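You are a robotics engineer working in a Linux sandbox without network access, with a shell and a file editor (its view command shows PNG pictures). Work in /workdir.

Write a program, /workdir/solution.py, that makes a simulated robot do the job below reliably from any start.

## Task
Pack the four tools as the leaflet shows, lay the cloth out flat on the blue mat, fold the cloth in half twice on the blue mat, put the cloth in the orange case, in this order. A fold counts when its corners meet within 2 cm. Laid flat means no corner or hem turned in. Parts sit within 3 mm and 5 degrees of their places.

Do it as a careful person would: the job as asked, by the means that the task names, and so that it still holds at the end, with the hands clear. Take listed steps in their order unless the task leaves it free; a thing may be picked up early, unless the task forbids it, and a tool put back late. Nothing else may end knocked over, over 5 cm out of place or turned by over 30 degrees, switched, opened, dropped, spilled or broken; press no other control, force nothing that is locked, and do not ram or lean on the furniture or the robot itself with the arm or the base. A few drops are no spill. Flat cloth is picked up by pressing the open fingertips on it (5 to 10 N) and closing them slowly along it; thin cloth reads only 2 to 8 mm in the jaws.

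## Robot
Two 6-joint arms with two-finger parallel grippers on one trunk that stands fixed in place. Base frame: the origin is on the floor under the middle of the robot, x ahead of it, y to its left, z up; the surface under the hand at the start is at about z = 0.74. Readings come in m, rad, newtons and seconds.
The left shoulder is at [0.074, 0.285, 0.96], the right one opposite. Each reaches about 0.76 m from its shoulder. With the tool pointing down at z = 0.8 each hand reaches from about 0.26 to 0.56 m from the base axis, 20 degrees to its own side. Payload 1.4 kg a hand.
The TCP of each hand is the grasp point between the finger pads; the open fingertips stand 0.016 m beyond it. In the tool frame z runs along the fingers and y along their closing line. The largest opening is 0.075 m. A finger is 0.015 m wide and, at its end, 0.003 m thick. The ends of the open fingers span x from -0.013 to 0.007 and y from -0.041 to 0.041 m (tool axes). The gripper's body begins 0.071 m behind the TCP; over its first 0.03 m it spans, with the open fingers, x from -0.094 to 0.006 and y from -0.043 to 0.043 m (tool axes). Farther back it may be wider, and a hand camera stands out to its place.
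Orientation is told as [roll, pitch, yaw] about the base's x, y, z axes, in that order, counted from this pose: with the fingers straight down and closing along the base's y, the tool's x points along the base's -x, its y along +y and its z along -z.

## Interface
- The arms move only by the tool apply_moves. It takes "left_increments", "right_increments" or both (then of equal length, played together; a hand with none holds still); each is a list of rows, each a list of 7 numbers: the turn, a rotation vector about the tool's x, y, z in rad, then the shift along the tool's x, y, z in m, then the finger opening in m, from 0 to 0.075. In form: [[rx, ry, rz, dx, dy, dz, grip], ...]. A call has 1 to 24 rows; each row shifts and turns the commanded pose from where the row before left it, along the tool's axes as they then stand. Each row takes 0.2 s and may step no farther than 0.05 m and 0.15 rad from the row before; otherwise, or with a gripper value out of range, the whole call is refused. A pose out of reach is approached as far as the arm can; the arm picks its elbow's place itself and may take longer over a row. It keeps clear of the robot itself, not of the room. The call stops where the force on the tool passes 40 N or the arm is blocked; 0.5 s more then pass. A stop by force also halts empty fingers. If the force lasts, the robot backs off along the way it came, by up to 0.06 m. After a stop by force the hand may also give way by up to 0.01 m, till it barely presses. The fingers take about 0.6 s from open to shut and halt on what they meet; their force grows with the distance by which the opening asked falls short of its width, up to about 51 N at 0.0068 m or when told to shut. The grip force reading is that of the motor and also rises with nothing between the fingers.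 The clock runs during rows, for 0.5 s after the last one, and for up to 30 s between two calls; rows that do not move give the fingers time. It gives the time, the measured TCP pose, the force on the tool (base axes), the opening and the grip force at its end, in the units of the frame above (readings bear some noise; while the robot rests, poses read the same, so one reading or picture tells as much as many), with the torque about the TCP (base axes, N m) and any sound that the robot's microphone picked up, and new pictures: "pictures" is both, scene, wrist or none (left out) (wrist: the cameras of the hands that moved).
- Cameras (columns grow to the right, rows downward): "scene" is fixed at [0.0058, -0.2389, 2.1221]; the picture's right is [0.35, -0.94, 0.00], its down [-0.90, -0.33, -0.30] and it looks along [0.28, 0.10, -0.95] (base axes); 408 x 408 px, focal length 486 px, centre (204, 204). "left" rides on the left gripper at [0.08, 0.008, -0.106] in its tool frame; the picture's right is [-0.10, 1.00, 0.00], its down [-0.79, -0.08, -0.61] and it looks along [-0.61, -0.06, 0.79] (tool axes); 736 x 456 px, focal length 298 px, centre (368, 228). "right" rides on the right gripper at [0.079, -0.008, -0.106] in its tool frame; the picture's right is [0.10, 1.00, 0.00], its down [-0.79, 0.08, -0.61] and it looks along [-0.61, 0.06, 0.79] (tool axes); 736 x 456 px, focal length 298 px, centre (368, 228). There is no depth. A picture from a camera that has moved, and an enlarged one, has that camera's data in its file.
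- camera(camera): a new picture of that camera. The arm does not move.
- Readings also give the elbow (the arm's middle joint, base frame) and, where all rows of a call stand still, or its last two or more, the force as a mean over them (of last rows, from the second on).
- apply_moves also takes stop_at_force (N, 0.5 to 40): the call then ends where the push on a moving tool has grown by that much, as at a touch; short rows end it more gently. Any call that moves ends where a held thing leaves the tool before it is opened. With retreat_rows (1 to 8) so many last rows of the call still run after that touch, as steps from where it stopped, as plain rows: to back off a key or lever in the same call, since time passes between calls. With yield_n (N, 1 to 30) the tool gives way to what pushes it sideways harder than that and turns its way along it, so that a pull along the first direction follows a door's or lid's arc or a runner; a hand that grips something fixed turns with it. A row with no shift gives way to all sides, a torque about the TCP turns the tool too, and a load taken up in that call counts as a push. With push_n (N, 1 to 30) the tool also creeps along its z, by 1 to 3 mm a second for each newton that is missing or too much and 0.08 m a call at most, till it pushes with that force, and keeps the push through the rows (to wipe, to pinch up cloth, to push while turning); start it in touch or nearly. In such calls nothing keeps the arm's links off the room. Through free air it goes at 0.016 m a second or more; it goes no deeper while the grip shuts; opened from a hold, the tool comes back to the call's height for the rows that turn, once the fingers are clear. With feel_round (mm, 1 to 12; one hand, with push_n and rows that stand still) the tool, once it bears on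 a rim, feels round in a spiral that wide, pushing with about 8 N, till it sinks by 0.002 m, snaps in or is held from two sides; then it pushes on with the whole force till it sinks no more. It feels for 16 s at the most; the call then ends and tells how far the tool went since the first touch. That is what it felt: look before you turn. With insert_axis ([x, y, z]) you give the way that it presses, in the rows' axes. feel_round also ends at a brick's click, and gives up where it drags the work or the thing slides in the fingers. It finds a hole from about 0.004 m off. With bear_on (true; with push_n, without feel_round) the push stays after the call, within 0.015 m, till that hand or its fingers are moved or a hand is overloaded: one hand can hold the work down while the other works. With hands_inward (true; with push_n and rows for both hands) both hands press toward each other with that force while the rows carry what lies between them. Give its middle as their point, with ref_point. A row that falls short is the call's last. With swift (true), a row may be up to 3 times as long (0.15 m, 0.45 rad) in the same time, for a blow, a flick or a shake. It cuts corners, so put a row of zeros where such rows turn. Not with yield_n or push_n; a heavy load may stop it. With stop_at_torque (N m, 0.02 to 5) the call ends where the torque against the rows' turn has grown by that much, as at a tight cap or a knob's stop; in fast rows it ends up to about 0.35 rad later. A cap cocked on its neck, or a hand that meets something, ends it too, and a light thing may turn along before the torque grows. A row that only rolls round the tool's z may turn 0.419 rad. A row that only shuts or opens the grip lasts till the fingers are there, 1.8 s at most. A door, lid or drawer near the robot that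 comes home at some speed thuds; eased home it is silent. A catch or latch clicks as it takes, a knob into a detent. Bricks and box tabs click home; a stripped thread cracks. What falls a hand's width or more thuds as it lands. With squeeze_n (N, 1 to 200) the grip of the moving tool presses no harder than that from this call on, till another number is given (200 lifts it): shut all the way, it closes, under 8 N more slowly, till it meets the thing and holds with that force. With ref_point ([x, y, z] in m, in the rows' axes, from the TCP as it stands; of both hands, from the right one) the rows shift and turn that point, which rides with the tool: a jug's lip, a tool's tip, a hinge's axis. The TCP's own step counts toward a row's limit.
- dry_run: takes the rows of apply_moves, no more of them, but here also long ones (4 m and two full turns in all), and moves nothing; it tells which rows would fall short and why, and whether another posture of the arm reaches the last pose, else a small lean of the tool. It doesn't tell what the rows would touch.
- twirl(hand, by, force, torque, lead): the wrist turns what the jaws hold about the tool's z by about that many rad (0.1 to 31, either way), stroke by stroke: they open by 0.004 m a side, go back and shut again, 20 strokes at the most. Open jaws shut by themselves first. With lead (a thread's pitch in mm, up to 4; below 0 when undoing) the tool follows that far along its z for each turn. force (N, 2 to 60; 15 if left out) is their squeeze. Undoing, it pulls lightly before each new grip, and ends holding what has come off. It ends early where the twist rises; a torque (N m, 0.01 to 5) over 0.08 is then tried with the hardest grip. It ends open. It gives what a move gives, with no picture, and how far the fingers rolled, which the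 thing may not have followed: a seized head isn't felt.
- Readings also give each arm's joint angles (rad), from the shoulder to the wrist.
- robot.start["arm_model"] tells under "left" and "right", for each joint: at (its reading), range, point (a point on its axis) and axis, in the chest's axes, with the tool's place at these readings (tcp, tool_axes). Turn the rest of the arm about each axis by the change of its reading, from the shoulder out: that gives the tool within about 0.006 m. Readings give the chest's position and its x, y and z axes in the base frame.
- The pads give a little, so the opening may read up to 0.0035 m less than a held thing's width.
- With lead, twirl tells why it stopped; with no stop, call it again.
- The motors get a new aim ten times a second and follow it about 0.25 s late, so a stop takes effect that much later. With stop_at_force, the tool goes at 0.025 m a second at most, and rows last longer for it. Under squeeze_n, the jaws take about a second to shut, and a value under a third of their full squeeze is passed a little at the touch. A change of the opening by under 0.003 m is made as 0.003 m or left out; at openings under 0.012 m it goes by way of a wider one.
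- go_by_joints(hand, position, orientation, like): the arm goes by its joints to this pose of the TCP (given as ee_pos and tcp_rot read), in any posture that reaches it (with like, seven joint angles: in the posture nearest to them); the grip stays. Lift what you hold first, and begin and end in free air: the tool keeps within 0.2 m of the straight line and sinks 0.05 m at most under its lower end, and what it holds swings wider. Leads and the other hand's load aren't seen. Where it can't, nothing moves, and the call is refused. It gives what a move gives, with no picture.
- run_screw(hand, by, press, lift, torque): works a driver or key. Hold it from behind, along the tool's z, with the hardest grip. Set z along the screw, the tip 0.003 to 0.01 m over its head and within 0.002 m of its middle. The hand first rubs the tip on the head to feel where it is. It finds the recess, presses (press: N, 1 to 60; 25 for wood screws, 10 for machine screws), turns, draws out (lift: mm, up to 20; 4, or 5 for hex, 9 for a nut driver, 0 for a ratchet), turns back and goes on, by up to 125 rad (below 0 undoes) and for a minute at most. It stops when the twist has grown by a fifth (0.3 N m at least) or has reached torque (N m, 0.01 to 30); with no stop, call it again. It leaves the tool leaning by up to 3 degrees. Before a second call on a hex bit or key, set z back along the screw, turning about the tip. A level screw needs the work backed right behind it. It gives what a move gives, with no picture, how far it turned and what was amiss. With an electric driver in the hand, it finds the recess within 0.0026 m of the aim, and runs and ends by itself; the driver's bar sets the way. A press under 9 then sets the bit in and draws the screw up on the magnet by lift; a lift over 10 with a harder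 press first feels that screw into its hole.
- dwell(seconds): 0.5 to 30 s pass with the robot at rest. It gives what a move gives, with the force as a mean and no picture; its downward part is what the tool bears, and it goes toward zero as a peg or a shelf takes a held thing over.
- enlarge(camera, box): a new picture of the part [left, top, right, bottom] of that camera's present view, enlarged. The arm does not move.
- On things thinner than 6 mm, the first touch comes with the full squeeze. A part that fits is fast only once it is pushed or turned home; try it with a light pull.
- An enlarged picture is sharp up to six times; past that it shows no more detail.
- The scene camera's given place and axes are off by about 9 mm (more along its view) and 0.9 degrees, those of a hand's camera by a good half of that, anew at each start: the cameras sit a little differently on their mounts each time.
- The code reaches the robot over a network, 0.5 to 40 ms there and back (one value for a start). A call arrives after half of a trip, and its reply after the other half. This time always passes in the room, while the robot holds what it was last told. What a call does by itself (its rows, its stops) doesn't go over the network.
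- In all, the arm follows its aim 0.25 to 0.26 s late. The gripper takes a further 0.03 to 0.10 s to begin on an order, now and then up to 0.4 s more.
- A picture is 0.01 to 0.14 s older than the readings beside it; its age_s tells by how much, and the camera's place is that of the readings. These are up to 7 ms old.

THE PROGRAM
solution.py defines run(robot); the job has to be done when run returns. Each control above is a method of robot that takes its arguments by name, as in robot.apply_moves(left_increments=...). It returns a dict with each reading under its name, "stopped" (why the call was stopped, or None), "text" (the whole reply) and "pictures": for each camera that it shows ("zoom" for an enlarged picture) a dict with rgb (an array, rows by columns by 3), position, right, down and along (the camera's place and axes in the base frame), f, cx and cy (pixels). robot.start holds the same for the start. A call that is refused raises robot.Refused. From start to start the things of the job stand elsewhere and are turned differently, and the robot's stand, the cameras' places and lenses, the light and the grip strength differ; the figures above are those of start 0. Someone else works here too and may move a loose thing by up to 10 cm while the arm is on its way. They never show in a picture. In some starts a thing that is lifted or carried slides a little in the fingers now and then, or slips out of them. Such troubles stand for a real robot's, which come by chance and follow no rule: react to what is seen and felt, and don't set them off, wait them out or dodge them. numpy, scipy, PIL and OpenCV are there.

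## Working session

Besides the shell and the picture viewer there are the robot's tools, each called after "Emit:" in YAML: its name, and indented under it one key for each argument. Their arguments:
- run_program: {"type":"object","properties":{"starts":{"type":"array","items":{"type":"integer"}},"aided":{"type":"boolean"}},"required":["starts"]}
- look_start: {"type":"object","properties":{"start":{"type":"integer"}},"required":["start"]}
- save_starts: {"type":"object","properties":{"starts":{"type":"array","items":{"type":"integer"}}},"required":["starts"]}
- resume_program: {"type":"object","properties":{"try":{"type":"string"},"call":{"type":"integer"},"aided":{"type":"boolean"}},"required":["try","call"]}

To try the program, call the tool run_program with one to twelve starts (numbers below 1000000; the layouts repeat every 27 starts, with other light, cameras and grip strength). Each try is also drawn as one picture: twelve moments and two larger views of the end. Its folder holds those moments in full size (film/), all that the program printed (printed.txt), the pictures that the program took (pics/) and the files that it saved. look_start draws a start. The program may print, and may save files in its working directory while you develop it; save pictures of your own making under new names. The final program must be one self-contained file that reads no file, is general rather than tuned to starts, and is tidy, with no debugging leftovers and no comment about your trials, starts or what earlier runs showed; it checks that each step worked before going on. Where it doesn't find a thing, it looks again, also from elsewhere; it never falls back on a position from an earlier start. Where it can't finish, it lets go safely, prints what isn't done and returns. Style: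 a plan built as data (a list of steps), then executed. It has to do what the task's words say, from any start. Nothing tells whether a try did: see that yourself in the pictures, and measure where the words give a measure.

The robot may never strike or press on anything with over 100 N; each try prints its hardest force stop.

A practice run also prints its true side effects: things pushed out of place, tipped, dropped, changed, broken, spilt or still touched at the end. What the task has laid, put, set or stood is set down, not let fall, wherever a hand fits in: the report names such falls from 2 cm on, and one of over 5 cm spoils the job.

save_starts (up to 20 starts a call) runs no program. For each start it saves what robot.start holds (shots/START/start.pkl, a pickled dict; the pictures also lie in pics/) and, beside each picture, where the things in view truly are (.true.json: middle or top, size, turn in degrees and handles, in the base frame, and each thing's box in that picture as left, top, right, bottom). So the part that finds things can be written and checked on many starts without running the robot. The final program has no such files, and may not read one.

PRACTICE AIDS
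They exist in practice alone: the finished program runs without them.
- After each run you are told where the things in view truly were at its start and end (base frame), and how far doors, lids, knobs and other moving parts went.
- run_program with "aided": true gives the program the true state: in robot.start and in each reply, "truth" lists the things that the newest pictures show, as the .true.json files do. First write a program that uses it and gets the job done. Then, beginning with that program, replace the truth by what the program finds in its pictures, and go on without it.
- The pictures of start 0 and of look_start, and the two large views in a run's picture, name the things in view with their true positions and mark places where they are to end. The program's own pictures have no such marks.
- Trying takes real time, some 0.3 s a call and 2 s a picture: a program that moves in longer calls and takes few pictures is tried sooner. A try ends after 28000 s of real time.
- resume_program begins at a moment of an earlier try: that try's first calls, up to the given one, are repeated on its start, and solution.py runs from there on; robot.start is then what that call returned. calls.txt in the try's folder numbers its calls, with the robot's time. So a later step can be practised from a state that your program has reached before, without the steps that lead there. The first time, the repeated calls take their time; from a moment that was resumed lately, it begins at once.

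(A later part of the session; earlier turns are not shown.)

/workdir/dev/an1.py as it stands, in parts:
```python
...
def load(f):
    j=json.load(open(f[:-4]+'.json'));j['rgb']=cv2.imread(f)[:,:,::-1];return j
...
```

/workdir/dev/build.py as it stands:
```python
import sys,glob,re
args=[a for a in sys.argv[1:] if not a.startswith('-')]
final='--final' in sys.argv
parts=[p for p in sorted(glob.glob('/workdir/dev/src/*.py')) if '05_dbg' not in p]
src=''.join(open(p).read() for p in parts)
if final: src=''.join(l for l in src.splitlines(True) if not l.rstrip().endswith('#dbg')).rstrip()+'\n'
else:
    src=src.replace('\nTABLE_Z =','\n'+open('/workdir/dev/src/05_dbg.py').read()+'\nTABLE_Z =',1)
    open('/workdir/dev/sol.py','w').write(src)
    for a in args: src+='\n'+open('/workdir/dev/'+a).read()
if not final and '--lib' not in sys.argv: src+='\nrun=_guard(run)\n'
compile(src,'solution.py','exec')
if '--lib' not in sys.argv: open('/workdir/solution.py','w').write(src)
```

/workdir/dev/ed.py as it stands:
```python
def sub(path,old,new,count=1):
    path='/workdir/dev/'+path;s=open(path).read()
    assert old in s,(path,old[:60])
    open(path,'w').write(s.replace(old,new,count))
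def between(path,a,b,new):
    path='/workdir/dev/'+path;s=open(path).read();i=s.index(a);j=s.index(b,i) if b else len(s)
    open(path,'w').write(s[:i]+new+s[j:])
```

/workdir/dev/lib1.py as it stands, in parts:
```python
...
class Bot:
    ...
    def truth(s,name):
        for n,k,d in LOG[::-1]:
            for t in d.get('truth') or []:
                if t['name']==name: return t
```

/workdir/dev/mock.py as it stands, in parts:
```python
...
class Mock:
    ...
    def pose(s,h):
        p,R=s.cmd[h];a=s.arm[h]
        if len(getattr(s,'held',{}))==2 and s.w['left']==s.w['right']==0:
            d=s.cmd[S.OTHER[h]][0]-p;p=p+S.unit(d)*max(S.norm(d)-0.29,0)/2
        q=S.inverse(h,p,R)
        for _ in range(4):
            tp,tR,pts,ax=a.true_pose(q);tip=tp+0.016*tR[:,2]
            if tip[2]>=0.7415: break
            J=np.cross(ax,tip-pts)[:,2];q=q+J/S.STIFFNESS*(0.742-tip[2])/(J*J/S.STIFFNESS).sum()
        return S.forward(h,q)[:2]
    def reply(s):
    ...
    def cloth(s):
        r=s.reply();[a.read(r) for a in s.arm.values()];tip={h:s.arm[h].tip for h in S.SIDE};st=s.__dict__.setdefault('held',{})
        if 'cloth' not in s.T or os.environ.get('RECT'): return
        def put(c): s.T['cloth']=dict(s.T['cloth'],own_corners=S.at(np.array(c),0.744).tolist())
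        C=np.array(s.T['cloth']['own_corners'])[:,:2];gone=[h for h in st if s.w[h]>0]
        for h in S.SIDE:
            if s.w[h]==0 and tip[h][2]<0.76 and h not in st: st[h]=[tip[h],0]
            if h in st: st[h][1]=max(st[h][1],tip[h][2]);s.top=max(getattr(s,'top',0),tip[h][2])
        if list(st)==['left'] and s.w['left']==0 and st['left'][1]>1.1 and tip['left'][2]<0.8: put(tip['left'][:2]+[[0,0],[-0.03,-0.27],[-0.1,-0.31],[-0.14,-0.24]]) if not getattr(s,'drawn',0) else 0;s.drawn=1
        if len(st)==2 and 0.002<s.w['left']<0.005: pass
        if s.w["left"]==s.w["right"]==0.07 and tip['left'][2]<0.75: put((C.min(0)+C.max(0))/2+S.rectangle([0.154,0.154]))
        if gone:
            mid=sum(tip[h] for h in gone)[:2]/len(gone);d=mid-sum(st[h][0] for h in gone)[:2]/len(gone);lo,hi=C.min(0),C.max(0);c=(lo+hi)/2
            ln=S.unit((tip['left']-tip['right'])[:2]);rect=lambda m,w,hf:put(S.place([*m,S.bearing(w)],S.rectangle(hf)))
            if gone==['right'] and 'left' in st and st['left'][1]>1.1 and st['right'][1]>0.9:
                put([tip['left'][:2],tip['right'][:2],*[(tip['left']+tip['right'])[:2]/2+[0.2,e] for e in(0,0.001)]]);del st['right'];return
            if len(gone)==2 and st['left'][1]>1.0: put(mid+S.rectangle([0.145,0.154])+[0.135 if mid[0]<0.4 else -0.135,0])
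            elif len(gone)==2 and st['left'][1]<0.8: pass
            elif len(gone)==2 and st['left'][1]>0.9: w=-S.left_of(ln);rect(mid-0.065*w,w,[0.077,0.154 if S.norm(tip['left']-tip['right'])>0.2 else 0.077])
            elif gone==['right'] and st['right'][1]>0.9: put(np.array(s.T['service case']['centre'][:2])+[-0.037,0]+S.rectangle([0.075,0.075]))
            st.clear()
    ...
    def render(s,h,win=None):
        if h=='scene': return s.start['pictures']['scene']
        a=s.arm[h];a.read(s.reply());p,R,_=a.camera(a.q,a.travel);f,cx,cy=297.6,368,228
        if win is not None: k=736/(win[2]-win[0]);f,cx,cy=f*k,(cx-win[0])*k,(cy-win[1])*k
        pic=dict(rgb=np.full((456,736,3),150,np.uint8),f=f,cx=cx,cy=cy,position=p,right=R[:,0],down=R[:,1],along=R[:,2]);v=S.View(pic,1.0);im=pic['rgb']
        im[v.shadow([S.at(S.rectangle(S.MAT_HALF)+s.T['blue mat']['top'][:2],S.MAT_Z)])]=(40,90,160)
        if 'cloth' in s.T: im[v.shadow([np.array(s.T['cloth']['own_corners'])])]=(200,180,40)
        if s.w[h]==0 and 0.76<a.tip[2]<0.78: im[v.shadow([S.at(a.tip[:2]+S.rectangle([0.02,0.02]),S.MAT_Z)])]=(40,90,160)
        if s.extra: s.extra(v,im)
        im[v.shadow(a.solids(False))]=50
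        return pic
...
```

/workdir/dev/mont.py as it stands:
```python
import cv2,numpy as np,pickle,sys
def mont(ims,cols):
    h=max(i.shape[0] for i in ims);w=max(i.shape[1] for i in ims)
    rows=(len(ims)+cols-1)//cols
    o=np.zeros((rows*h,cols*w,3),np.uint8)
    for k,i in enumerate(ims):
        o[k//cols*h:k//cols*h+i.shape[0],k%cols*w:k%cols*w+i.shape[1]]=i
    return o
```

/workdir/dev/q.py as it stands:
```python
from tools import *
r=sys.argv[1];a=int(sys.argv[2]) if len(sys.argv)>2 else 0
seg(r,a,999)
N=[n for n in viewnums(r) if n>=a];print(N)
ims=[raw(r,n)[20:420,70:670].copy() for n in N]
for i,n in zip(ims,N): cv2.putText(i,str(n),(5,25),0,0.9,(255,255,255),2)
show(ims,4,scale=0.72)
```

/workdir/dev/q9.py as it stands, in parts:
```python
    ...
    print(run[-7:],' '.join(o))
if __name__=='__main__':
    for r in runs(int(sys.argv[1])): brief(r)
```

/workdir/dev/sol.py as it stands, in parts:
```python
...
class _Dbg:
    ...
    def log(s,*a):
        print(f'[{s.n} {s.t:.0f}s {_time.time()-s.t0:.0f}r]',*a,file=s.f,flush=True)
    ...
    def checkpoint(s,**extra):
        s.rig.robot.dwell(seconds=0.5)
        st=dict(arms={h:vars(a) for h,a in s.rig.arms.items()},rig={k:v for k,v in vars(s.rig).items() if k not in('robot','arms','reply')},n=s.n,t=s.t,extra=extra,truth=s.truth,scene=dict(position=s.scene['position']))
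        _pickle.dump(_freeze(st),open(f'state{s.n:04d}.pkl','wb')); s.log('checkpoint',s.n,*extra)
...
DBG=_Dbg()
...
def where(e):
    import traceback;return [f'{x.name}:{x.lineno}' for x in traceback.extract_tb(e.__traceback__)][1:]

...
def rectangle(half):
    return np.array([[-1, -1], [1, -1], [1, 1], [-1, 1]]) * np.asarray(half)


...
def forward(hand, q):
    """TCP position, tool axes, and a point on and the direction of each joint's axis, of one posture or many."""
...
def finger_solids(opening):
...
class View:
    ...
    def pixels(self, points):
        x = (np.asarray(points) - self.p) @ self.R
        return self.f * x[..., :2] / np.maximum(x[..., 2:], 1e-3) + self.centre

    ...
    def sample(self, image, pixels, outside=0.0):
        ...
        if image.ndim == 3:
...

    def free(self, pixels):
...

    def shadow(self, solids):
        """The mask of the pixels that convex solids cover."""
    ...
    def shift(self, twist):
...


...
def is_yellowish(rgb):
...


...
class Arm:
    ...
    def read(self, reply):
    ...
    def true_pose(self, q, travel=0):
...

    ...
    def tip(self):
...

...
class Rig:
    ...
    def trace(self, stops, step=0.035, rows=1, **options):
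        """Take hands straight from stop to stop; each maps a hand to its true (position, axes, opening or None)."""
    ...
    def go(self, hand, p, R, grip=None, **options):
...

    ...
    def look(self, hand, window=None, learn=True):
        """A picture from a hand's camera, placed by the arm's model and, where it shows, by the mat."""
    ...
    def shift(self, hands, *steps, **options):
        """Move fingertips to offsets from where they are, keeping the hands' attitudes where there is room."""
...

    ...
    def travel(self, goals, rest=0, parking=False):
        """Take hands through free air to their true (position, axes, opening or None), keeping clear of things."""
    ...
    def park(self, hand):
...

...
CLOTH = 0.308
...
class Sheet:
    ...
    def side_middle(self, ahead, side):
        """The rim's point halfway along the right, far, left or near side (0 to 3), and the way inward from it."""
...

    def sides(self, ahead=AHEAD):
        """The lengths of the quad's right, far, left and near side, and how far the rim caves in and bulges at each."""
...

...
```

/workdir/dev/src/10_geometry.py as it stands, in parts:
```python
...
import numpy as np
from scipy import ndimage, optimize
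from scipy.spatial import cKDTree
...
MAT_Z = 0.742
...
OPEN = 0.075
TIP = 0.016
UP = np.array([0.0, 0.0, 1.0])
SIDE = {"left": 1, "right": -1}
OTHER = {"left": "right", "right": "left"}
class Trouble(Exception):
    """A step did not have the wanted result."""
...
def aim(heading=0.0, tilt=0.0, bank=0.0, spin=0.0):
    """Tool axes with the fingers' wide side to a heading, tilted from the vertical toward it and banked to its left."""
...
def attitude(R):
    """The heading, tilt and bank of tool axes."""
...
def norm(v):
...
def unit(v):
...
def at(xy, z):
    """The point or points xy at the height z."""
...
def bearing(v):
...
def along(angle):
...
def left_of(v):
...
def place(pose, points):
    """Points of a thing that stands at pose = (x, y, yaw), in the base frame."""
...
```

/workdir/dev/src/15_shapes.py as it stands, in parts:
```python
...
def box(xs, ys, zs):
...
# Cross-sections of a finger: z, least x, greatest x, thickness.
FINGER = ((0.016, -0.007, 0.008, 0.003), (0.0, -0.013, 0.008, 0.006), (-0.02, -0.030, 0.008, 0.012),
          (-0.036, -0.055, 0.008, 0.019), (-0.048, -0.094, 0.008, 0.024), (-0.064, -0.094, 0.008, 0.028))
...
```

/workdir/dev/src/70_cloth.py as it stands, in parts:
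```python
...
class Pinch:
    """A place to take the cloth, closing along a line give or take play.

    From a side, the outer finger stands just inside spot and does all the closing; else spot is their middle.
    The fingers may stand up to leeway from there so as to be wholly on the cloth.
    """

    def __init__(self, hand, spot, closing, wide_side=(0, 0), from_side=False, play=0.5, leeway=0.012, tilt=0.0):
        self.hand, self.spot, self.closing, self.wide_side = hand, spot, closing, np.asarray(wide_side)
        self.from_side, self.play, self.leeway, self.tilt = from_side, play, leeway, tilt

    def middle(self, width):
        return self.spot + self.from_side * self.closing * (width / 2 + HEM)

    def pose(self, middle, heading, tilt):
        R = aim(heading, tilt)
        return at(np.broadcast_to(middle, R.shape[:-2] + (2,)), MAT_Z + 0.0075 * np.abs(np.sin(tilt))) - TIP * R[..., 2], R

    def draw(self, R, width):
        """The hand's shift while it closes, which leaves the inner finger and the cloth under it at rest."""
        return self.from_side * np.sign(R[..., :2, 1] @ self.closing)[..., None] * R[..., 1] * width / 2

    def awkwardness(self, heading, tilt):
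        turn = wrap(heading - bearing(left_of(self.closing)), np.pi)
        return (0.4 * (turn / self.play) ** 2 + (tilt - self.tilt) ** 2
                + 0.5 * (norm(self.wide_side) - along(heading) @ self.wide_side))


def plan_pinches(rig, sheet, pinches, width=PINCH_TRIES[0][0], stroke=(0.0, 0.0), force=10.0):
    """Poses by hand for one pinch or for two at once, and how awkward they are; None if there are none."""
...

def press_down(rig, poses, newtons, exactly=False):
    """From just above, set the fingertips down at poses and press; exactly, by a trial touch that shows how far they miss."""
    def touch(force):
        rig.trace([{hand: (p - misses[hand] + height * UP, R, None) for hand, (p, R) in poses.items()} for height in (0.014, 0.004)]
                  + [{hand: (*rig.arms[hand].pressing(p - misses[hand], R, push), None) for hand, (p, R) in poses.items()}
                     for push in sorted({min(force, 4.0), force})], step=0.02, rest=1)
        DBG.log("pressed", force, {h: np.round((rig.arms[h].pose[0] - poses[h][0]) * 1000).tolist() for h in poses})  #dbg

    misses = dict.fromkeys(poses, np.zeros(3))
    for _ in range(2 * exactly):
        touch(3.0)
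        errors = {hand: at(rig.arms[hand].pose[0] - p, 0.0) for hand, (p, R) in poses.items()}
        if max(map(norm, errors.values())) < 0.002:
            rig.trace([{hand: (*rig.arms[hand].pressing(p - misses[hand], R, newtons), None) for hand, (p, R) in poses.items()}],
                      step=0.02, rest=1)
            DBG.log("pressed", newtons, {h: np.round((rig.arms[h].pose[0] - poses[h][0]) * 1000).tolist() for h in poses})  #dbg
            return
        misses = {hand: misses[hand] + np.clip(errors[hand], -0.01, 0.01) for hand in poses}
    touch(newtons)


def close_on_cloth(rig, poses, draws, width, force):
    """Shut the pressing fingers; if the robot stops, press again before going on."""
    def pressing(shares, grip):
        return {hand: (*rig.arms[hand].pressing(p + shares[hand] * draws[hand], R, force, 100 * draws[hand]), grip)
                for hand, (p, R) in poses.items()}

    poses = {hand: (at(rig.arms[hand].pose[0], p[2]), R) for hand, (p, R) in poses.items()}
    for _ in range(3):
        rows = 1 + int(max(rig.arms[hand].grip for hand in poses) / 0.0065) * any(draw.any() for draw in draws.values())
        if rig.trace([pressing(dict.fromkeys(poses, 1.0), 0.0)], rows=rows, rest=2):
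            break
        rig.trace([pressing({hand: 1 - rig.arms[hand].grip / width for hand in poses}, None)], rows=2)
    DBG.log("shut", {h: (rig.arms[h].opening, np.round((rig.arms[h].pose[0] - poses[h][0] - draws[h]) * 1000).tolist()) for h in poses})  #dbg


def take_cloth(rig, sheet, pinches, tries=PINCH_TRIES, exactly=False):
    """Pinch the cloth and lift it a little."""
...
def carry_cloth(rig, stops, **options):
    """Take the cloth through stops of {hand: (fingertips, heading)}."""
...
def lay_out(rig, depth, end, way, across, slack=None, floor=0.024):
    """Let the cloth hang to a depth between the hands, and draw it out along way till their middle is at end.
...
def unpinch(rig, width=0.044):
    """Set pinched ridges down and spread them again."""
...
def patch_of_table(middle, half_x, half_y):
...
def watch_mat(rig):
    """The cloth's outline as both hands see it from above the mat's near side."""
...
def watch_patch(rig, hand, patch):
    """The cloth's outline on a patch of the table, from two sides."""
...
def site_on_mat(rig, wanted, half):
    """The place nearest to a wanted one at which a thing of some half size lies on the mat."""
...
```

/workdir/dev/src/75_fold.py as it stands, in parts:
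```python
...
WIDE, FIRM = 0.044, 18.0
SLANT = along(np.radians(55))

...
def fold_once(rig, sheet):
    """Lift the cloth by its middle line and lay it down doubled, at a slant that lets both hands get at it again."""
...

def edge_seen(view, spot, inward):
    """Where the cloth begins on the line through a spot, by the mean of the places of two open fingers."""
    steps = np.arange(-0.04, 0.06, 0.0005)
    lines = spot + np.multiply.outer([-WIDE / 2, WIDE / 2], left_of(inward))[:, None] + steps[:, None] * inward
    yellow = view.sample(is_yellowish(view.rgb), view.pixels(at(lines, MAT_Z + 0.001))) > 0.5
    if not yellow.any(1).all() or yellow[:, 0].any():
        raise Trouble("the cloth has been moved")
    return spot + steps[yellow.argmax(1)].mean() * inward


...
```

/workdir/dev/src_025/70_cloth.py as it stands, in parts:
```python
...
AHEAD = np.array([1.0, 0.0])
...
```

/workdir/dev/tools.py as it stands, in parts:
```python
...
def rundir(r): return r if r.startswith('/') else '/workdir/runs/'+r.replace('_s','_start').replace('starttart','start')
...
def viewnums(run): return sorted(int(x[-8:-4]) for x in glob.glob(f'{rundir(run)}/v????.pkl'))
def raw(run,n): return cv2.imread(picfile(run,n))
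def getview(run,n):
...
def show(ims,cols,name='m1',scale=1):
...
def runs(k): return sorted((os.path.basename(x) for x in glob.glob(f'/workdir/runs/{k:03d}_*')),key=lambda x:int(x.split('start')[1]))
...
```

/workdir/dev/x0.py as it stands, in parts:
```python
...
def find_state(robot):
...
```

```bash
cd /workdir/dev; cat > q12.py <<'E'
from tools import *
def over(r,n,z=1):
    v=getview(r,n);im=raw(r,n).copy();p,R=v.d['pose'];o=v.d['opening']
    for s in finger_solids(o):
        for u in v.pixels(s@R.T+p): cv2.circle(im,tuple(np.round(u).astype(int)),2,(0,0,255),-1)
    cv2.putText(im,f'{r[-7:]} {n}',(5,25),0,0.9,(255,255,255),2)
    return im
if __name__=='__main__':
    show([over('037_start11',n) for n in (145,146,148,149)],2)
E
python q12.py; grep -n "own_corners" -m1 -r /workdir/shots/11/pics/*.true.json | cut -c1-100; ls /workdir/runs/007_start23/pics | head -100 | tr '\n' ' '
```

```text
/workdir/shots/11/pics/000_left.true.json:1:{"time_s": 0.0, "things": [{"name": "screen spray", "cen
/workdir/shots/11/pics/000_right.true.json:1:{"time_s": 0.0, "things": [{"name": "screen spray", "ce
/workdir/shots/11/pics/000_scene.true.json:1:{"time_s": 0.0, "things": [{"name": "screen spray", "ce
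000_left.json 000_left.png 000_right.json 000_right.png 000_scene.json 000_scene.png 001_left.json 001_left.png 002_right.json 002_right.png 006_left.json 006_left.png 008_left.json 008_left.png 011_left.json 011_left.png 013_left.json 013_left.png 015_left.json 015_left.png 018_left.json 018_left.png 021_right.json 021_right.png 024_right.json 024_right.png 026_right.json 026_right.png 029_right.json 029_right.png 031_right.json 031_right.png 033_right.json 033_right.png 036_right.json 036_right.png 038_right.json 038_right.png 040_right.json 040_right.png 043_right.json 043_right.png 067_right.json 067_right.png 068_zoom.json 068_zoom.png 070_right.json 070_right.png 071_zoom.json 071_zoom.png 073_right.json 073_right.png 074_zoom.json 074_zoom.png 077_right.json 077_right.png 078_zoom.json 078_zoom.png 081_left.json 081_left.png 084_left.json 084_left.png 086_left.json 086_left.png 090_right.json 090_right.png 091_zoom.json 091_zoom.png 093_right.json 093_right.png 094_zoom.json 094_zoom.png 097_right.json 097_right.png 098_zoom.json 098_zoom.png 100_right.json 100_right.png 101_zoom.json 101_zoom.png 104_right.json 104_right.png 105_zoom.json 105_zoom.png 107_right.json 107_right.png 108_zoom.json 108_zoom.png 110_right.json 110_right.png 111_zoom.json 111_zoom.png 113_right.json 113_right.png 114_zoom.json 114_zoom.png 117_left.json 117_left.png 118_zoom.json 118_zoom.png 
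```

View /workdir/dev/m1.png

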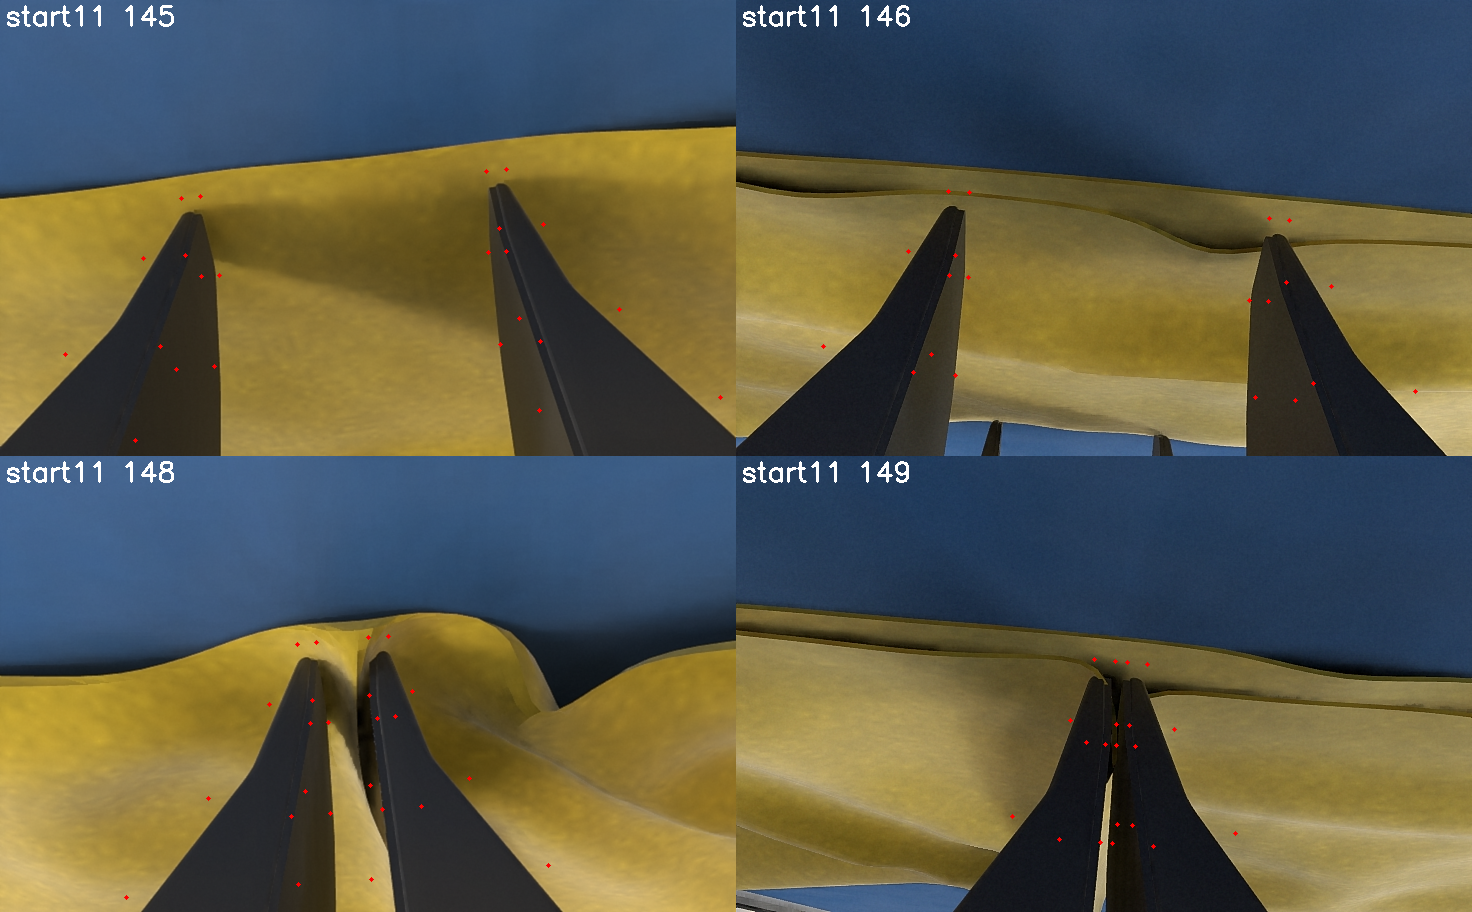

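```bash
cd /workdir/dev; cat > q13.py <<'E'
from tools import *
def tips(v):
    p,R=v.d['pose'];o=v.d['opening'];out=[]
    for s in(-1,1):
        u=v.pixels(p+R@[0.006,s*(o/2+0.0012),0.016]);k=8
        g=u+np.dstack(np.meshgrid(np.arange(-12,12,1/k),np.arange(-12,12,1/k)))
        c=v.sample(v.rgb,g);sat=(c[...,1]-c[...,2]);bg=np.median(sat[:20])
        if bg<50 or sat[:30].min()<0.6*bg: return None
        m=sat<0.5*bg;r=np.flatnonzero(m.any(1))
        if not len(r): return None
        out.append([np.argwhere(m[r[0]:r[0]+12])[:,1].mean()/k-12,r[0]/k-12])
    return np.array(out)*0.142/v.f*1000
for r in runs(26):
    res={'left':[],'right':[]}
    for n in viewnums(r):
        d=pickle.load(open(f'{rundir(r)}/v{n:04d}.pkl','rb'))
        if 0.035<d['opening']<0.06:
            t=tips(getview(r,n))
            if t is not None: res[d['hand']].append(np.r_[t.mean(0),(t[1]-t[0])])
    print(r,*[(len(x),np.median(x,0).round(1),np.std(x,0)[:2].round(1)) for x in res.values() if x])
E
python q13.py
```

```text
026_start0 (4, array([ 0. ,  0.7,  1.6, -0.4]), array([0. , 0.1])) (7, array([0. , 0.5, 1.3, 0.2]), array([0. , 0.1]))
026_start1 (3, array([ 0.3,  0.2,  1.4, -0.2]), array([0.2, 0.2])) (6, array([-0.1, -0.7,  1. ,  0.4]), array([0.1, 0.1]))
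026_start4 (1, array([-0.1, -0.1,  1.2, -0.4]), array([0., 0.])) (7, array([-0.2,  0.3,  1.6,  0.1]), array([0.2, 0.2]))
026_start5 (4, array([ 0.3,  0.1,  1.3, -0.2]), array([0.1, 0.2])) (1, array([-0.3,  0.1,  1.4,  0.1]), array([0., 0.]))
026_start7 (8, array([ 0.5, -0.4,  1.7, -0.1]), array([0.1, 0.1])) (2, array([-1.6,  0.3,  2.6,  0.6]), array([0.6, 0.7]))
026_start8 (4, array([-0.2,  0. ,  1.5, -0.4]), array([0. , 0.2])) (2, array([ 0.3, -0. ,  1.3,  0.4]), array([0., 0.]))
026_start11 (3, array([-0.4, -0.6,  1.9, -0.1]), array([1.1, 0.8])) (3, array([-0.5,  0.5,  1.7,  0.2]), array([1. , 0.2]))
026_start12 (4, array([ 0.1,  0.3,  1.1, -0.1]), array([0.1, 0. ])) (7, array([0.1, 0.5, 1.8, 0.2]), array([0.8, 0.6]))
026_start14 (1, array([-0.1, -0.6,  1.1,  0.1]), array([0., 0.]))
026_start18 (5, array([ 0.3, -0.1,  1.4,  0.1]), array([0.1, 0.1])) (3, array([ 0.1, -0.1,  1.1,  0.4]), array([0. , 0.1]))
026_start19 (3, array([ 0. , -0.4,  1.1, -0.4]), array([0.1, 0.1])) (6, array([-0. ,  0.3,  1.4,  0.2]), array([0. , 0.1]))
026_start25 (4, array([ 0.2, -0.3,  1.2,  0. ]), array([0.1, 0. ])) (6, array([ 0.3, -0.2,  1.4,  0.2]), array([0.1, 0. ]))
```

```bash
cd /workdir/runs; for r in 03[0-6]_*; do echo $r; grep -h "shut\|PINCH\|twice\|cloth released\|bared " $r/dbg.txt | tail -7 | cut -c1-170; done
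```

```text
030_start11
031_start11
032_start11
[120 225s 24r] shut {'left': (0.0021, [-2.0, -1.0, -0.0]), 'right': (0.0021, [-2.0, -0.0, 0.0])}
[121 226s 28r] PINCH 0.066 {'left': (0.0021, [-91.0, 0.0], [0.388, 0.212]), 'right': (0.0021, [89.0, 0.0], [0.384, -0.061])}
[127 237s 52r] cloth released [[227, 100, 747], [228, 97, 756], [476, -83, 753], [478, -83, 743]] 0.51 0.757
[137 254s 75r] bared 0.0135 0.0112
[137 254s 75r] cloth bared [[228, 100, 748], [233, 94, 755], [475, -81, 753], [478, -83, 743]] 0.51 0.756
[144 264s 105r] shut {'right': (0.0027, [-2.0, -3.0, -1.0]), 'left': (0.0023, [-2.0, -1.0, -0.0])}
[155 278s 146r] cloth released [[291, -36, 750], [300, -30, 756], [297, -16, 743], [291, -19, 744]] 0.27 0.767
033_start11
[127 237s 92r] cloth released [[228, 95, 748], [231, 99, 758], [478, -82, 753], [486, -78, 743]] 0.51 0.758
[138 255s 130r] bared 0.0168 0.0126
[138 255s 130r] cloth bared [[228, 96, 748], [235, 95, 756], [477, -79, 755], [486, -78, 743]] 0.5 0.758
[144 261s 160r] shut {'right': (0.0021, [-7.0, 0.0, -0.0]), 'left': (0.0019, [-2.0, -0.0, -0.0])}
[155 275s 228r] cloth released [[282, -16, 747], [283, 12, 753], [305, 11, 742], [296, 23, 743]] 0.25 0.78
[167 292s 268r] shut {'right': (0.008, [6.0, -5.0, 3.0])}
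[168 293s 275r] PINCH 0.042 {'right': (0.0063, [66.0, 1.0], [0.449, 0.008])}
034_start25
[136 242s 51r] shut {'left': (0.0021, [-2.0, -0.0, 1.0]), 'right': (0.0067, [-2.0, -0.0, 1.0])}
[137 244s 59r] PINCH 0.066 {'left': (0.0021, [-92.0, 0.0], [0.394, 0.121]), 'right': (0.0021, [88.0, 0.0], [0.386, -0.157])}
[143 254s 101r] cloth released [[214, 29, 743], [479, -131, 758], [508, -145, 744], [226, -15, 743]] 0.5 0.774
[157 275s 134r] bared 0.0153 0.0151
[157 275s 134r] cloth bared [[219, 26, 743], [481, -127, 756], [508, -145, 744], [226, -15, 743]] 0.5 0.773
[164 282s 162r] shut {'right': (0.0021, [-15.0, 2.0, 1.0]), 'left': (0.0, [-11.0, 7.0, 0.0])}
    sheet=fold_again(rig,sheet);corners('twice');sheet.sides();DBG.checkpoint()
035_start25
036_start25
```

```bash
cd /workdir/dev; cat > /tmp/p.py <<'E'
from ed import *
sub('src/15_shapes.py','FINGER = ((0.016, -0.007, 0.008, 0.003), (0.0, -0.013, 0.008, 0.006), (-0.02, -0.030, 0.008, 0.012),','FINGER = ((0.016, -0.007, 0.007, 0.0035), (0.0, -0.013, 0.007, 0.006), (-0.02, -0.030, 0.007, 0.012),')
sub('src/70_cloth.py','''play=0.5, leeway=0.012, tilt=0.0):''','''play=0.5, leeway=0.012, tilt=0.0,
                 lean=0.0):''')
sub('src/70_cloth.py','''self.leeway, self.tilt = from_side, play, leeway, tilt''','''self.leeway, self.tilt, self.lean = from_side, play, leeway, tilt, lean''')
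sub('src/70_cloth.py','''    The fingers may stand up to leeway from there so as to be wholly on the cloth.''','''    The fingers may stand up to leeway from there so as to be wholly on the cloth. Lean lowers the outer finger.''')
sub('src/70_cloth.py','''        R = aim(heading, tilt)
''','''        R = aim(heading, tilt, self.lean * np.sign(left_of(along(heading)) @ self.closing))
''')
sub('src/70_cloth.py','MAT_Z + 0.0075 * np.abs(np.sin(tilt))','MAT_Z + TOE * np.abs(np.sin(tilt))')
sub('src/10_geometry.py','TIP = 0.016\n','TIP = 0.016\nTOE = 0.006\n')
between('src/70_cloth.py','def press_down(','def close_on_cloth(','''def press_down(rig, poses, newtons, exactly=False, gauge=None):
    """From just above, set the fingertips down at poses and press; exactly, by trial touches that show how far they miss.

    A gauge may tell how far a hand misses, given how far the readings say that it does.
    """
    def pressing(force):
        return {hand: (*rig.arms[hand].pressing(p - misses[hand], R, force), None) for hand, (p, R) in poses.items()}

    def descent():
        return [{hand: (p - misses[hand] + height * UP, R, None) for hand, (p, R) in poses.items()}
                for height in (0.014, 0.004)] + [pressing(3.0)]

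    misses, stops = dict.fromkeys(poses, np.zeros(3)), None
    for _ in range(exactly * (3 if gauge else 2)):
        rig.trace(descent(), step=0.02, rest=1)
        errors = {hand: at((gauge or np.array)((rig.arms[hand].pose[0] - p)[:2]), 0.0) for hand, (p, R) in poses.items()}
        DBG.log("touch", {h: np.round(e[:2] * 1000, 1).tolist() for h, e in errors.items()})  #dbg
        if max(map(norm, errors.values())) < 0.0023:
            stops = []
            break
        misses = {hand: misses[hand] + 0.9 * np.clip(errors[hand], -0.012, 0.012) for hand in poses}
    rig.trace((descent() if stops is None else stops) + [pressing(newtons)], step=0.02, rest=1)
    DBG.log("pressed", newtons, {h: np.round((rig.arms[h].pose[0] - poses[h][0]) * 1000).tolist() for h in poses})  #dbg


''')
s=open('src/75_fold.py').read()
s=s[:s.index('def edge_seen(')]+'''def edge_seen(view, spot, inward, level=MAT_Z):
    """Where the cloth begins on the line through a spot, by the mean of the places of two open fingers."""
    steps = np.arange(-0.04, 0.06, 0.0005)
    lines = spot + np.multiply.outer([-WIDE / 2, WIDE / 2], left_of(inward))[:, None] + steps[:, None] * inward
    pixels = view.pixels(at(lines, level))
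    yellow = view.sample(is_yellowish(view.rgb), pixels) > 0.5
    if yellow[:, 0].any() or not (yellow.any(1) | ~view.free(pixels).all(1)).all():
        raise Trouble("the cloth has been moved")
    return spot + np.where(yellow.any(1), steps[yellow.argmax(1)], 0.01).mean() * inward


def toe_pose(spot, R):
    """The TCP's place when the narrow side of the fingertips stands on the mat at a spot."""
    return at(spot, MAT_Z) - R @ [TOE, 0.0, TIP]


def toe_of(arm):
    return arm.pose[0] + arm.pose[1] @ [TOE, 0.0, TIP]


def push_upper_layer(rig, R, spot, stroke):
    """Stroke the upper layer back from the doubled cloth's open edge."""
    arm, p = rig.arms["right"], toe_pose(spot, R)
    press_down(rig, {"right": (p, R)}, 5.0)
    start = at(arm.pose[0], p[2])
    rig.go("right", *arm.pressing(start + at(stroke, 0.0), R, 5.0, 2.5 * unit(stroke)), step=0.007, rest=1)
    DBG.log("pushed", np.round((start - p) * 1000), round((arm.pose[0] - start)[:2] @ unit(stroke), 4))  #dbg
    rig.go("right", arm.pose[0] + 0.02 * UP, R, step=0.02)
    DBG.cloth("bared")  #dbg


def take_open_edge(rig, R, edge, inward):
    """Pinch the doubled cloth at its open edge. A pinch takes only the layer that it stands on, so bare the lower one."""
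    def gauge(error):
        toe = toe_of(arm)
        inside = (toe[:2] - edge_seen(rig.look("right", learn=False), toe[:2], inward, toe[2] - 0.001)) @ inward
        return error + (inside - foothold - error @ inward) * inward

    arm = rig.arms["right"]
    edge = edge_seen(rig.look("right", learn=False), edge, inward)
    for foothold, stroke in ((0.0035, 0.018), (0.002, 0.012), (0.003, 0.012)):
        push_upper_layer(rig, R, edge + (0.042 - stroke) * inward, stroke * inward)
        poses = {"right": (toe_pose(edge + foothold * inward, R), R)}
        press_down(rig, poses, FIRM, True, gauge)
        edge = toe_of(arm)[:2] - foothold * inward
        rig.look("right", window=(248,125,488,274))  #dbg
        close_on_cloth(rig, poses, {"right": np.zeros(3)}, WIDE, FIRM)
        rig.look("right", window=(248,125,488,274))  #dbg
        rig.shift(poses, 0.025 * UP, step=0.02, rest=1)
        view = rig.look("right", learn=False)
        beneath = place((*edge, bearing(inward)), box(np.linspace(0.012, 0.022, 5), np.linspace(-0.015, 0.015, 9), (MAT_Z,)))
        left_behind = view.sample(is_yellowish(view.rgb), view.pixels(beneath)).mean()
        DBG.log("beneath", round(left_behind, 2), arm.opening); DBG.cloth("edge")  #dbg
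        if arm.holding and left_behind < 0.9:
            return
        unpinch(rig)
        rig.go("right", toe_pose(edge, R) + 0.03 * UP, R, WIDE)
    raise Trouble("the lower layer could not be pinched")


def fold_again(rig, sheet):
    """Lift the doubled cloth by its short middle line and lay it down in four layers."""
    (edge, inward), (crease, back) = sheet.side_middle(SLANT, 3), sheet.side_middle(SLANT, 1)
    plan = plan_pinches(rig, sheet, [
        Pinch("right", edge + 0.014 * inward, left_of(inward), 2 * inward, play=0.1, leeway=0.0, tilt=0.4),
        Pinch("left", crease + 0.012 * back, left_of(back), 0.5 * back, play=0.1, leeway=0.0)], WIDE, 0.02 * inward, FIRM)
    if plan is None:
        raise Trouble("the hands have no room at the doubled cloth")
    poses = plan[0]
    rig.travel({hand: (p + 0.035 * UP, R, WIDE) for hand, (p, R) in poses.items()}, rest=1)
    take_open_edge(rig, poses.pop("right")[1], edge, inward)
    press_down(rig, poses, FIRM, exactly=True)
    rig.look("left", window=(248,125,488,274))  #dbg
    close_on_cloth(rig, poses, {"left": np.zeros(3)}, WIDE, FIRM)
    rig.look("left", window=(248,125,488,274))  #dbg
    rig.shift(poses, 0.025 * UP, step=0.02)
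    DBG.cloth("pinched"); rig.look("right", learn=False); rig.look("left", learn=False)  #dbg
    site = site_on_mat(rig, [max(rig.mat[0] - 0.06, 0.35), rig.mat[1] / 3], CLOTH / 4 + 0.03)
    lay_out(rig, CLOTH / 2 - 0.015, site + (CLOTH / 4 - 0.015) * SPINEWARD, SPINEWARD, left_of(SPINEWARD), slack=-0.004, floor=0.008)
    rig.look("right", learn=False); rig.look("left", learn=False)  #dbg
    rig.shift(SIDE, np.zeros(3), grip=0.026, rows=2, rest=1)
    rig.shift(SIDE, 0.07 * UP, step=0.018)
    DBG.cloth("released")  #dbg
    return watch_mat(rig)


def stow_cloth(rig, sheet, middle):
    """Take the folded cloth by the middle of its spine and draw it over the rim into the case, so that it trails flat."""
    rig.park("left")
    spine, inward = sheet.side_middle(SPINEWARD, 1)
    take_cloth(rig, sheet, [Pinch("right", spine - 0.016 * inward, inward, -2 * left_of(inward), from_side=True,
                                  play=0.1, leeway=0.0, lean=0.2)], ((0.044, 14.0), (0.056, 14.0)), exactly=True)
    rig.look("right", learn=False); DBG.cloth("taken")  #dbg
    arm, way, drag = rig.arms["right"], -left_of(AHEAD), 0.12
    tail, last_tail = arm.tip[:2] + drag * inward, middle + (CLOTH / 4 - 0.013 - drag) * way
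    reach = norm(last_tail - tail)
    curve = interpolate.CubicHermiteSpline([0, 1], [tail, last_tail], [-0.7 * reach * inward, 1.3 * reach * way])
    heading, stops = attitude(arm.pose[1])[0] - bearing(-inward), []
    for share in np.linspace(0, 1, 16)[1:]:
        forward_way = unit(curve(share, 1))
        spot = curve(share) + drag * forward_way
        height = np.interp((spot - middle) @ way, [-0.19, -0.13, -0.03, 0.03, 0.06], [0.035, 0.07, 0.07, 0.035, 0.012])
        stops.append({"right": (at(spot, MAT_Z + height), heading + bearing(forward_way))})
    for part in (stops[:4], stops[4:8], stops[8:12], stops[12:]):  #dbg
        carry_cloth(rig, part, step=0.018); rig.look("right", learn=False); DBG.cloth("drag")  #dbg
    stops = stops[-1:]  #dbg
    carry_cloth(rig, stops, step=0.018)
    rig.shift(["right"], at(0.012 * way, 0.0), grip=0.024, rows=2, rest=1)
    rig.shift(["right"], at(0.008 * way, 0.008), at(0.012 * way, 0.08), step=0.018)
    DBG.cloth("stowed")  #dbg
'''
s=s.replace('SLANT = along(np.radians(55))','SLANT, SPINEWARD = along(np.radians([55, -45]))')
open('src/75_fold.py','w').write(s)
sub('src/10_geometry.py','from scipy import ndimage, optimize','from scipy import interpolate, ndimage, optimize')
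E
python /tmp/p.py
cat > e18.py <<'E'
def corners(t):
    c=np.array(DBG.truth['cloth']['own_corners']);print(t,(c*1000).round().astype(int).tolist(),DBG.truth['cloth']['lies_open'])
def run(robot):
    rig,ex=find_state(robot)
    sheet=watch_mat(rig)
    if sheet.area>0.7*CLOTH**2: sheet=fold_once(rig,sheet);corners('once');sheet.sides(SLANT);DBG.checkpoint()
    if sheet.area>0.4*CLOTH**2: sheet=fold_again(rig,sheet);corners('twice');sheet.sides(SPINEWARD);DBG.checkpoint()
    m=np.array(DBG.truth['service case']['centre'][:2])-[0.037,0]
    stow_cloth(rig,sheet,m);watch_patch(rig,'right',patch_of_table(m,0.1,0.1)).sides();corners('stowed')
E
python build.py x0.py e18.py; python mock.py 026_start11:110 026_start25:125; grep -v "register\|travel\|viewp" /tmp/mock/dbg.txt | cut -c1-200 | tail -50
```

```text
r/runs/026_start11/state0110.pkl
once [[487, -68, 744], [575, 58, 744], [323, 234, 744], [234, 108, 744]] 0.97
twice [[278, -18, 744], [422, -72, 744], [475, 73, 744], [331, 126, 744]] 0.97
EXC NameError("name 'SPINEWARD' is not defined") [72, 1734]
026_start11:110 sim 267 cpu 7
r/runs/026_start25/state0125.pkl
once [[467, -139, 744], [556, -14, 744], [304, 164, 744], [215, 38, 744]] 0.97
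twice [[278, -65, 744], [422, -118, 744], [475, 27, 744], [331, 80, 744]] 0.97
EXC NameError("name 'SPINEWARD' is not defined") [72, 1734]
026_start25:125 sim 289 cpu 7
[130 231s 1r] plan [[87.0, 0.0], [-93.0, 0.0]] 0.0 0.0
[134 237s 1r] pressed 3.0 {'right': [-1.0, -2.0, -0.0], 'left': [-2.0, 1.0, -0.0]}
[135 239s 1r] pressed 18.0 {'right': [-17.0, -8.0, 0.0], 'left': [-17.0, 12.0, 1.0]}
[136 240s 1r] shut {'right': (0.002, [-16.0, -3.0, 0.0]), 'left': (0.002, [-16.0, 8.0, 1.0])}
[137 241s 1r] PINCH 0.044 {'right': (0.002, [87.0, 0.0], [0.387, -0.152]), 'left': (0.002, [-93.0, 0.0], [0.397, 0.125])}
[137 241s 1r] cloth pinched [[243, 147, 743], [234, -159, 753], [533, -173, 753], [551, 132, 743]] 0.97 0.758
[140 244s 2r] cloth hung [[243, 147, 743], [234, -159, 753], [533, -173, 753], [551, 132, 743]] 0.97 0.758
[141 247s 2r] cloth laid [[243, 147, 743], [234, -159, 753], [533, -173, 753], [551, 132, 743]] 0.97 0.758
[143 250s 3r] cloth released [[467, -139, 744], [556, -14, 744], [304, 164, 744], [215, 38, 744]] 0.97 0.758
[148 257s 3r] sides [149 304 151 304] [-1 -2 -2 -2] [2 4 3 3] 0.5 [0.385 0.012]
[149 258s 3r] checkpoint 149
[149 258s 4r] plan [[56.0, 32.0], [-125.0, 20.0]] 0.0 0.15
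[152 264s 4r] pressed 5.0 {'right': [-4.0, -5.0, -4.0]}
[155 267s 4r] bared 0.0191 0.0189
[155 267s 4r] cloth bared [[467, -139, 744], [556, -14, 744], [304, 164, 744], [215, 38, 744]] 0.97 0.758
[156 269s 4r] pressed 3.0 {'right': [-5.0, -4.0, -4.0], 'left': [-3.0, 2.0, -3.0]}
[157 270s 4r] pressed 3.0 {'right': [0.0, 0.0, -4.0], 'left': [-0.0, -0.0, -3.0]}
[158 272s 4r] pressed 18.0 {'right': [-11.0, -6.0, 4.0], 'left': [-19.0, 15.0, -2.0]}
[161 273s 4r] shut {'right': (0.002, [-13.0, -9.0, 4.0]), 'left': (0.002, [-21.0, 16.0, -2.0])}
[164 275s 4r] cloth pinched [[467, -139, 744], [556, -14, 744], [304, 164, 744], [215, 38, 744]] 0.97 0.758
[167 276s 4r] checkpoint 167
[168 278s 5r] cloth hung [[467, -139, 744], [556, -14, 744], [304, 164, 744], [215, 38, 744]] 0.97 0.758
[169 281s 5r] cloth laid [[467, -139, 744], [556, -14, 744], [304, 164, 744], [215, 38, 744]] 0.97 0.758
[172 281s 5r] checkpoint 172
[174 284s 6r] cloth released [[278, -65, 744], [422, -118, 744], [475, 27, 744], [331, 80, 744]] 0.97 0.758
[177 289s 7r] Traceback (most recent call last):
  File "/workdir/solution.py", line 72, in run
    try: f(robot)
         ~^^^^^^^
  File "/workdir/solution.py", line 1734, in run
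    if sheet.area>0.4*CLOTH**2: sheet=fold_again(rig,sheet);corners('twice');sheet.sides(SPINEWARD);DBG.checkpoint()
                                                                                         ^^^^^^^^^
NameError: name 'SPINEWARD' is not defined
Traceback (most recent call last):
  File "/tmp/p.py", line 1, in <module>
    from ed import *
ModuleNotFoundError: No module named 'ed'
```

```bash
cd /workdir/dev; python - < /tmp/p.py; python - <<'E'
from ed import *
between('mock.py','        for _ in range(4):','        return S.forward(h,q)','''        q0=q;f=0
        for _ in range(12):
            tp,tR,pts,ax=a.true_pose(q);tip=tp+0.016*tR[:,2];low=tip[2]-0.006*abs(tR[2,0])
            if f==0 and low>=0.7418: break
            J=np.cross(ax,tip-pts)[:,2];f=f+0.7*(0.742-low)/(J*J/S.STIFFNESS).sum();q=q+0.7*(q0+J/S.STIFFNESS*f-q)
''')
sub('mock.py',"if s.w[h]==0 and 0.76<a.tip[2]<0.78: im[v.shadow([S.at(a.tip[:2]+S.rectangle([0.02,0.02]),S.MAT_Z)])]","if s.w[h]==0 and 0.76<a.tip[2]<0.78: im[v.shadow([S.at(a.tip[:2]+S.rectangle([0.03,0.03]),S.MAT_Z)])]")
sub('mock.py',"elif gone==['right'] and st['right'][1]>0.9:","elif gone==['right'] and st['right'][1]>0.8:")
E
python build.py x0.py e18.py; python mock.py 026_start11:110 026_start25:125; grep -v "register\|travel\|viewp\|cloth " /tmp/mock/dbg.txt | cut -c1-200 | tail -50
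```

```text
r/runs/026_start11/state0110.pkl
once [[487, -69, 744], [575, 58, 744], [323, 234, 744], [234, 108, 744]] 0.97
twice [[240, 41, 744], [348, -68, 744], [457, 39, 744], [349, 149, 744]] 0.97
stowed [[263, -300, 744], [413, -300, 744], [413, -150, 744], [263, -150, 744]] 0.97
026_start11:110 sim 299 cpu 9
r/runs/026_start25/state0125.pkl
once [[467, -140, 744], [556, -13, 744], [304, 163, 744], [215, 37, 744]] 0.97
twice [[239, -9, 744], [348, -119, 744], [457, -11, 744], [349, 99, 744]] 0.97
stowed [[213, -450, 744], [363, -450, 744], [363, -300, 744], [213, -300, 744]] 0.97
026_start25:125 sim 316 cpu 8
[128 229s 1r] plan [[87.0, 0.0], [-93.0, 0.0]] 0.0 -0.0
[132 233s 1r] touch {'right': [-1.1, -1.3], 'left': [-1.5, 0.4]}
[133 234s 1r] pressed 18.0 {'right': [-9.0, -5.0, 0.0], 'left': [-9.0, 9.0, 0.0]}
[134 235s 1r] shut {'right': (0.002, [-9.0, -3.0, 0.0]), 'left': (0.002, [-9.0, 6.0, 0.0])}
[135 237s 1r] PINCH 0.044 {'right': (0.002, [87.0, 0.0], [0.389, -0.152]), 'left': (0.002, [-93.0, 0.0], [0.396, 0.125])}
[146 253s 3r] sides [151 304 149 304] [-1 -2 -2 -1] [2 4 3 3] 0.5 [0.385 0.012]
[147 254s 3r] checkpoint 147
[147 254s 3r] plan [[55.0, 34.0], [-124.0, 18.0]] 0.0 0.14
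[150 260s 4r] pressed 5.0 {'right': [-0.0, -1.0, -0.0]}
[151 262s 4r] pushed [-0. -1.  0.] 0.0221
[154 265s 4r] touch {'right': [-3.7, -3.8]}
[156 266s 4r] touch {'right': [0.3, 0.1]}
[157 268s 4r] pressed 18.0 {'right': [3.0, 5.0, 3.0]}
[159 269s 4r] shut {'right': (0.002, [1.0, 1.0, 3.0])}
[162 271s 4r] beneath 0.0 0.002
[163 272s 4r] touch {'left': [-1.5, 0.4]}
[164 274s 4r] pressed 18.0 {'left': [-8.0, 7.0, -0.0]}
[166 275s 4r] shut {'left': (0.002, [-8.0, 7.0, -0.0])}
[179 289s 6r] sides [151 151 151 149] [-2 -2 -2  0] [3 4 3 2] 0.249 [ 0.347 -0.01 ]
[180 290s 6r] checkpoint 180
[181 292s 6r] plan [[45.0, 0.0]] 0.0 0.0
[184 295s 6r] touch {'right': [-0.6, -1.5]}
[185 296s 6r] pressed 14.0 {'right': [-6.0, -4.0, -0.0]}
[186 299s 6r] shut {'right': (0.002, [-15.0, -0.0, -5.0])}
[187 300s 6r] PINCH 0.044 {'right': (0.002, [45.0, 0.0], [0.394, -0.058])}
[203 316s 8r] sides [146 147 146 145] [-2 -2 -2 -3] [3 3 3 3] 0.238 [ 0.287 -0.374]
```

Emit:
resume_program:
  try: "026_start11"
  call: 110
  aided: true

```text
start 11: the program ran to its end; ended at 311 s after 77 calls; force stops 0; side effects: none; picture: runs/038_start11/film.png
truly, at the start (base frame, m): screen spray middle [0.571, -0.297, 0.793], turned -78.0 degrees; module puller middle [0.688, -0.241, 0.772], turned -71.0 degrees; dusting brush middle [0.489, -0.422, 0.785], turned 62.0 degrees; pocket torch middle [0.608, -0.353, 0.782], turned -149.0 degrees; cloth middle [0.45, 0.437, 0.76], its own corners [[0.341, 0.499, 0.745], [0.382, 0.421, 0.741], [0.483, 0.364, 0.741], [0.459, 0.512, 0.741]], 25% lying open; blue mat top [0.41, 0.11, 0.742], turned -90.0 degrees; orange case top [0.338, -0.225, 0.744], turned -90.0 degrees; service case middle [0.375, -0.225, 0.758], turned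 -90.0 degrees; brush holder middle [0.57, -0.195, 0.749], turned -90.0 degrees
truly, at the end (base frame, m): screen spray middle [0.571, -0.297, 0.793], turned -78.0 degrees; module puller middle [0.688, -0.241, 0.772], turned -71.0 degrees; dusting brush middle [0.489, -0.422, 0.785], turned 62.0 degrees; pocket torch middle [0.608, -0.353, 0.782], turned -149.0 degrees; cloth middle [0.341, -0.221, 0.747], its own corners [[0.273, -0.147, 0.755], [0.275, -0.163, 0.756], [0.27, -0.144, 0.745], [0.272, -0.142, 0.746]], 27% lying open; blue mat top [0.41, 0.11, 0.742], turned -90.0 degrees; orange case top [0.338, -0.225, 0.744], turned -90.0 degrees; service case middle [0.375, -0.225, 0.758], turned -90.0 degrees; brush holder middle [0.57, -0.195, 0.749], turned -90.0 degrees; scrap tray middle [0.43, 0.695, 0.755], turned -90.0 degrees
r/runs/026_start11/state0110.pkl
once [[228, 94, 748], [230, 98, 757], [480, -83, 753], [483, -82, 743]] 0.52
twice [[242, 55, 750], [249, 52, 757], [248, 49, 743], [242, 59, 744]] 0.26
stowed [[273, -147, 755], [275, -163, 756], [270, -144, 745], [272, -142, 746]] 0.27
```

```bash
cd /workdir/dev; python q.py 038_start11 131 2>&1 | cut -c1-220 | tail -60
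```

```text
--- 038_start11
131 checkpoint 131
131 plan [[55.0 33.0] [-126.0 16.0]] .19 .34
134 pressed 5.0 {right: [-1.0 -4.0 1.0]}
135 pushed [-1. -4. .] .0157
136 cloth bared [[228 94 748] [234 93 756] [477 -80 753] [483 -82 743]] .51 .756
138 touch {right: [-5.5 -2.0]}
140 touch {right: [-.7 -.1]}
141 pressed 18.0 {right: [-3.0 -3.0 -2.0]}
143 shut {right: (.0048 [-1.0 -.0 -2.0])}
146 beneath .26 .0044
146 cloth edge [[233 77 749] [240 75 756] [459 -84 748] [459 -82 743]] .46 .776
147 touch {left: [-.3 1.2]}
148 pressed 18.0 {left: [-2.0 2.0 -2.0]}
150 shut {left: (.0017 [-.0 1.0 -2.0])}
152 cloth pinched [[234 77 749] [241 74 755] [462 -75 752] [462 -76 743]] .45 .778
155 cloth hung [[225 96 789] [224 103 790] [248 66 782] [239 72 779]] .07 .942
156 cloth laid [[242 54 750] [249 51 757] [248 49 743] [242 58 744]] .25 .772
160 cloth released [[242 55 750] [249 52 757] [248 49 743] [242 59 744]] .26 .762
163 sides [151 152 156 145] [-5 -1 1 -3] [8 6 8 5] .262 [.346 .048]
164 checkpoint 164
165 plan [[44.0 .0]] .0 .0
168 touch {right: [1.4 -1.7]}
169 pressed 14.0 {right: [2.0 -3.0 2.0]}
170 shut {right: (.0046 [12.0 -12.0 -5.0])}
171 PINCH .044 {right: (.004 [44.0 .0] [.39 -.006])}
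172 cloth taken [[247 51 753] [255 45 757] [248 49 743] [245 57 743]] .25 .776
174 cloth drag [[260 18 751] [264 9 757] [260 15 743] [261 23 744]] .21 .817
176 cloth drag [[271 -35 752] [272 -44 757] [270 -36 743] [272 -29 743]] .2 .825
178 cloth drag [[267 -97 761] [270 -96 771] [266 -109 748] [266 -105 749]] .21 .809
180 cloth drag [[273 -147 756] [276 -162 757] [270 -144 745] [272 -142 746]] .25 .77
183 cloth stowed [[273 -147 755] [275 -163 756] [270 -144 745] [272 -142 746]] .27 .76
187 sides [154 155 154 159] [-2 0 2 -4] [7 4 4 8] .272 [ .343 -.223]
[133, 138, 140, 142, 144, 146, 149, 151, 153, 154, 157, 158, 162, 163, 167, 172, 174, 176, 178, 180, 185, 187]
```

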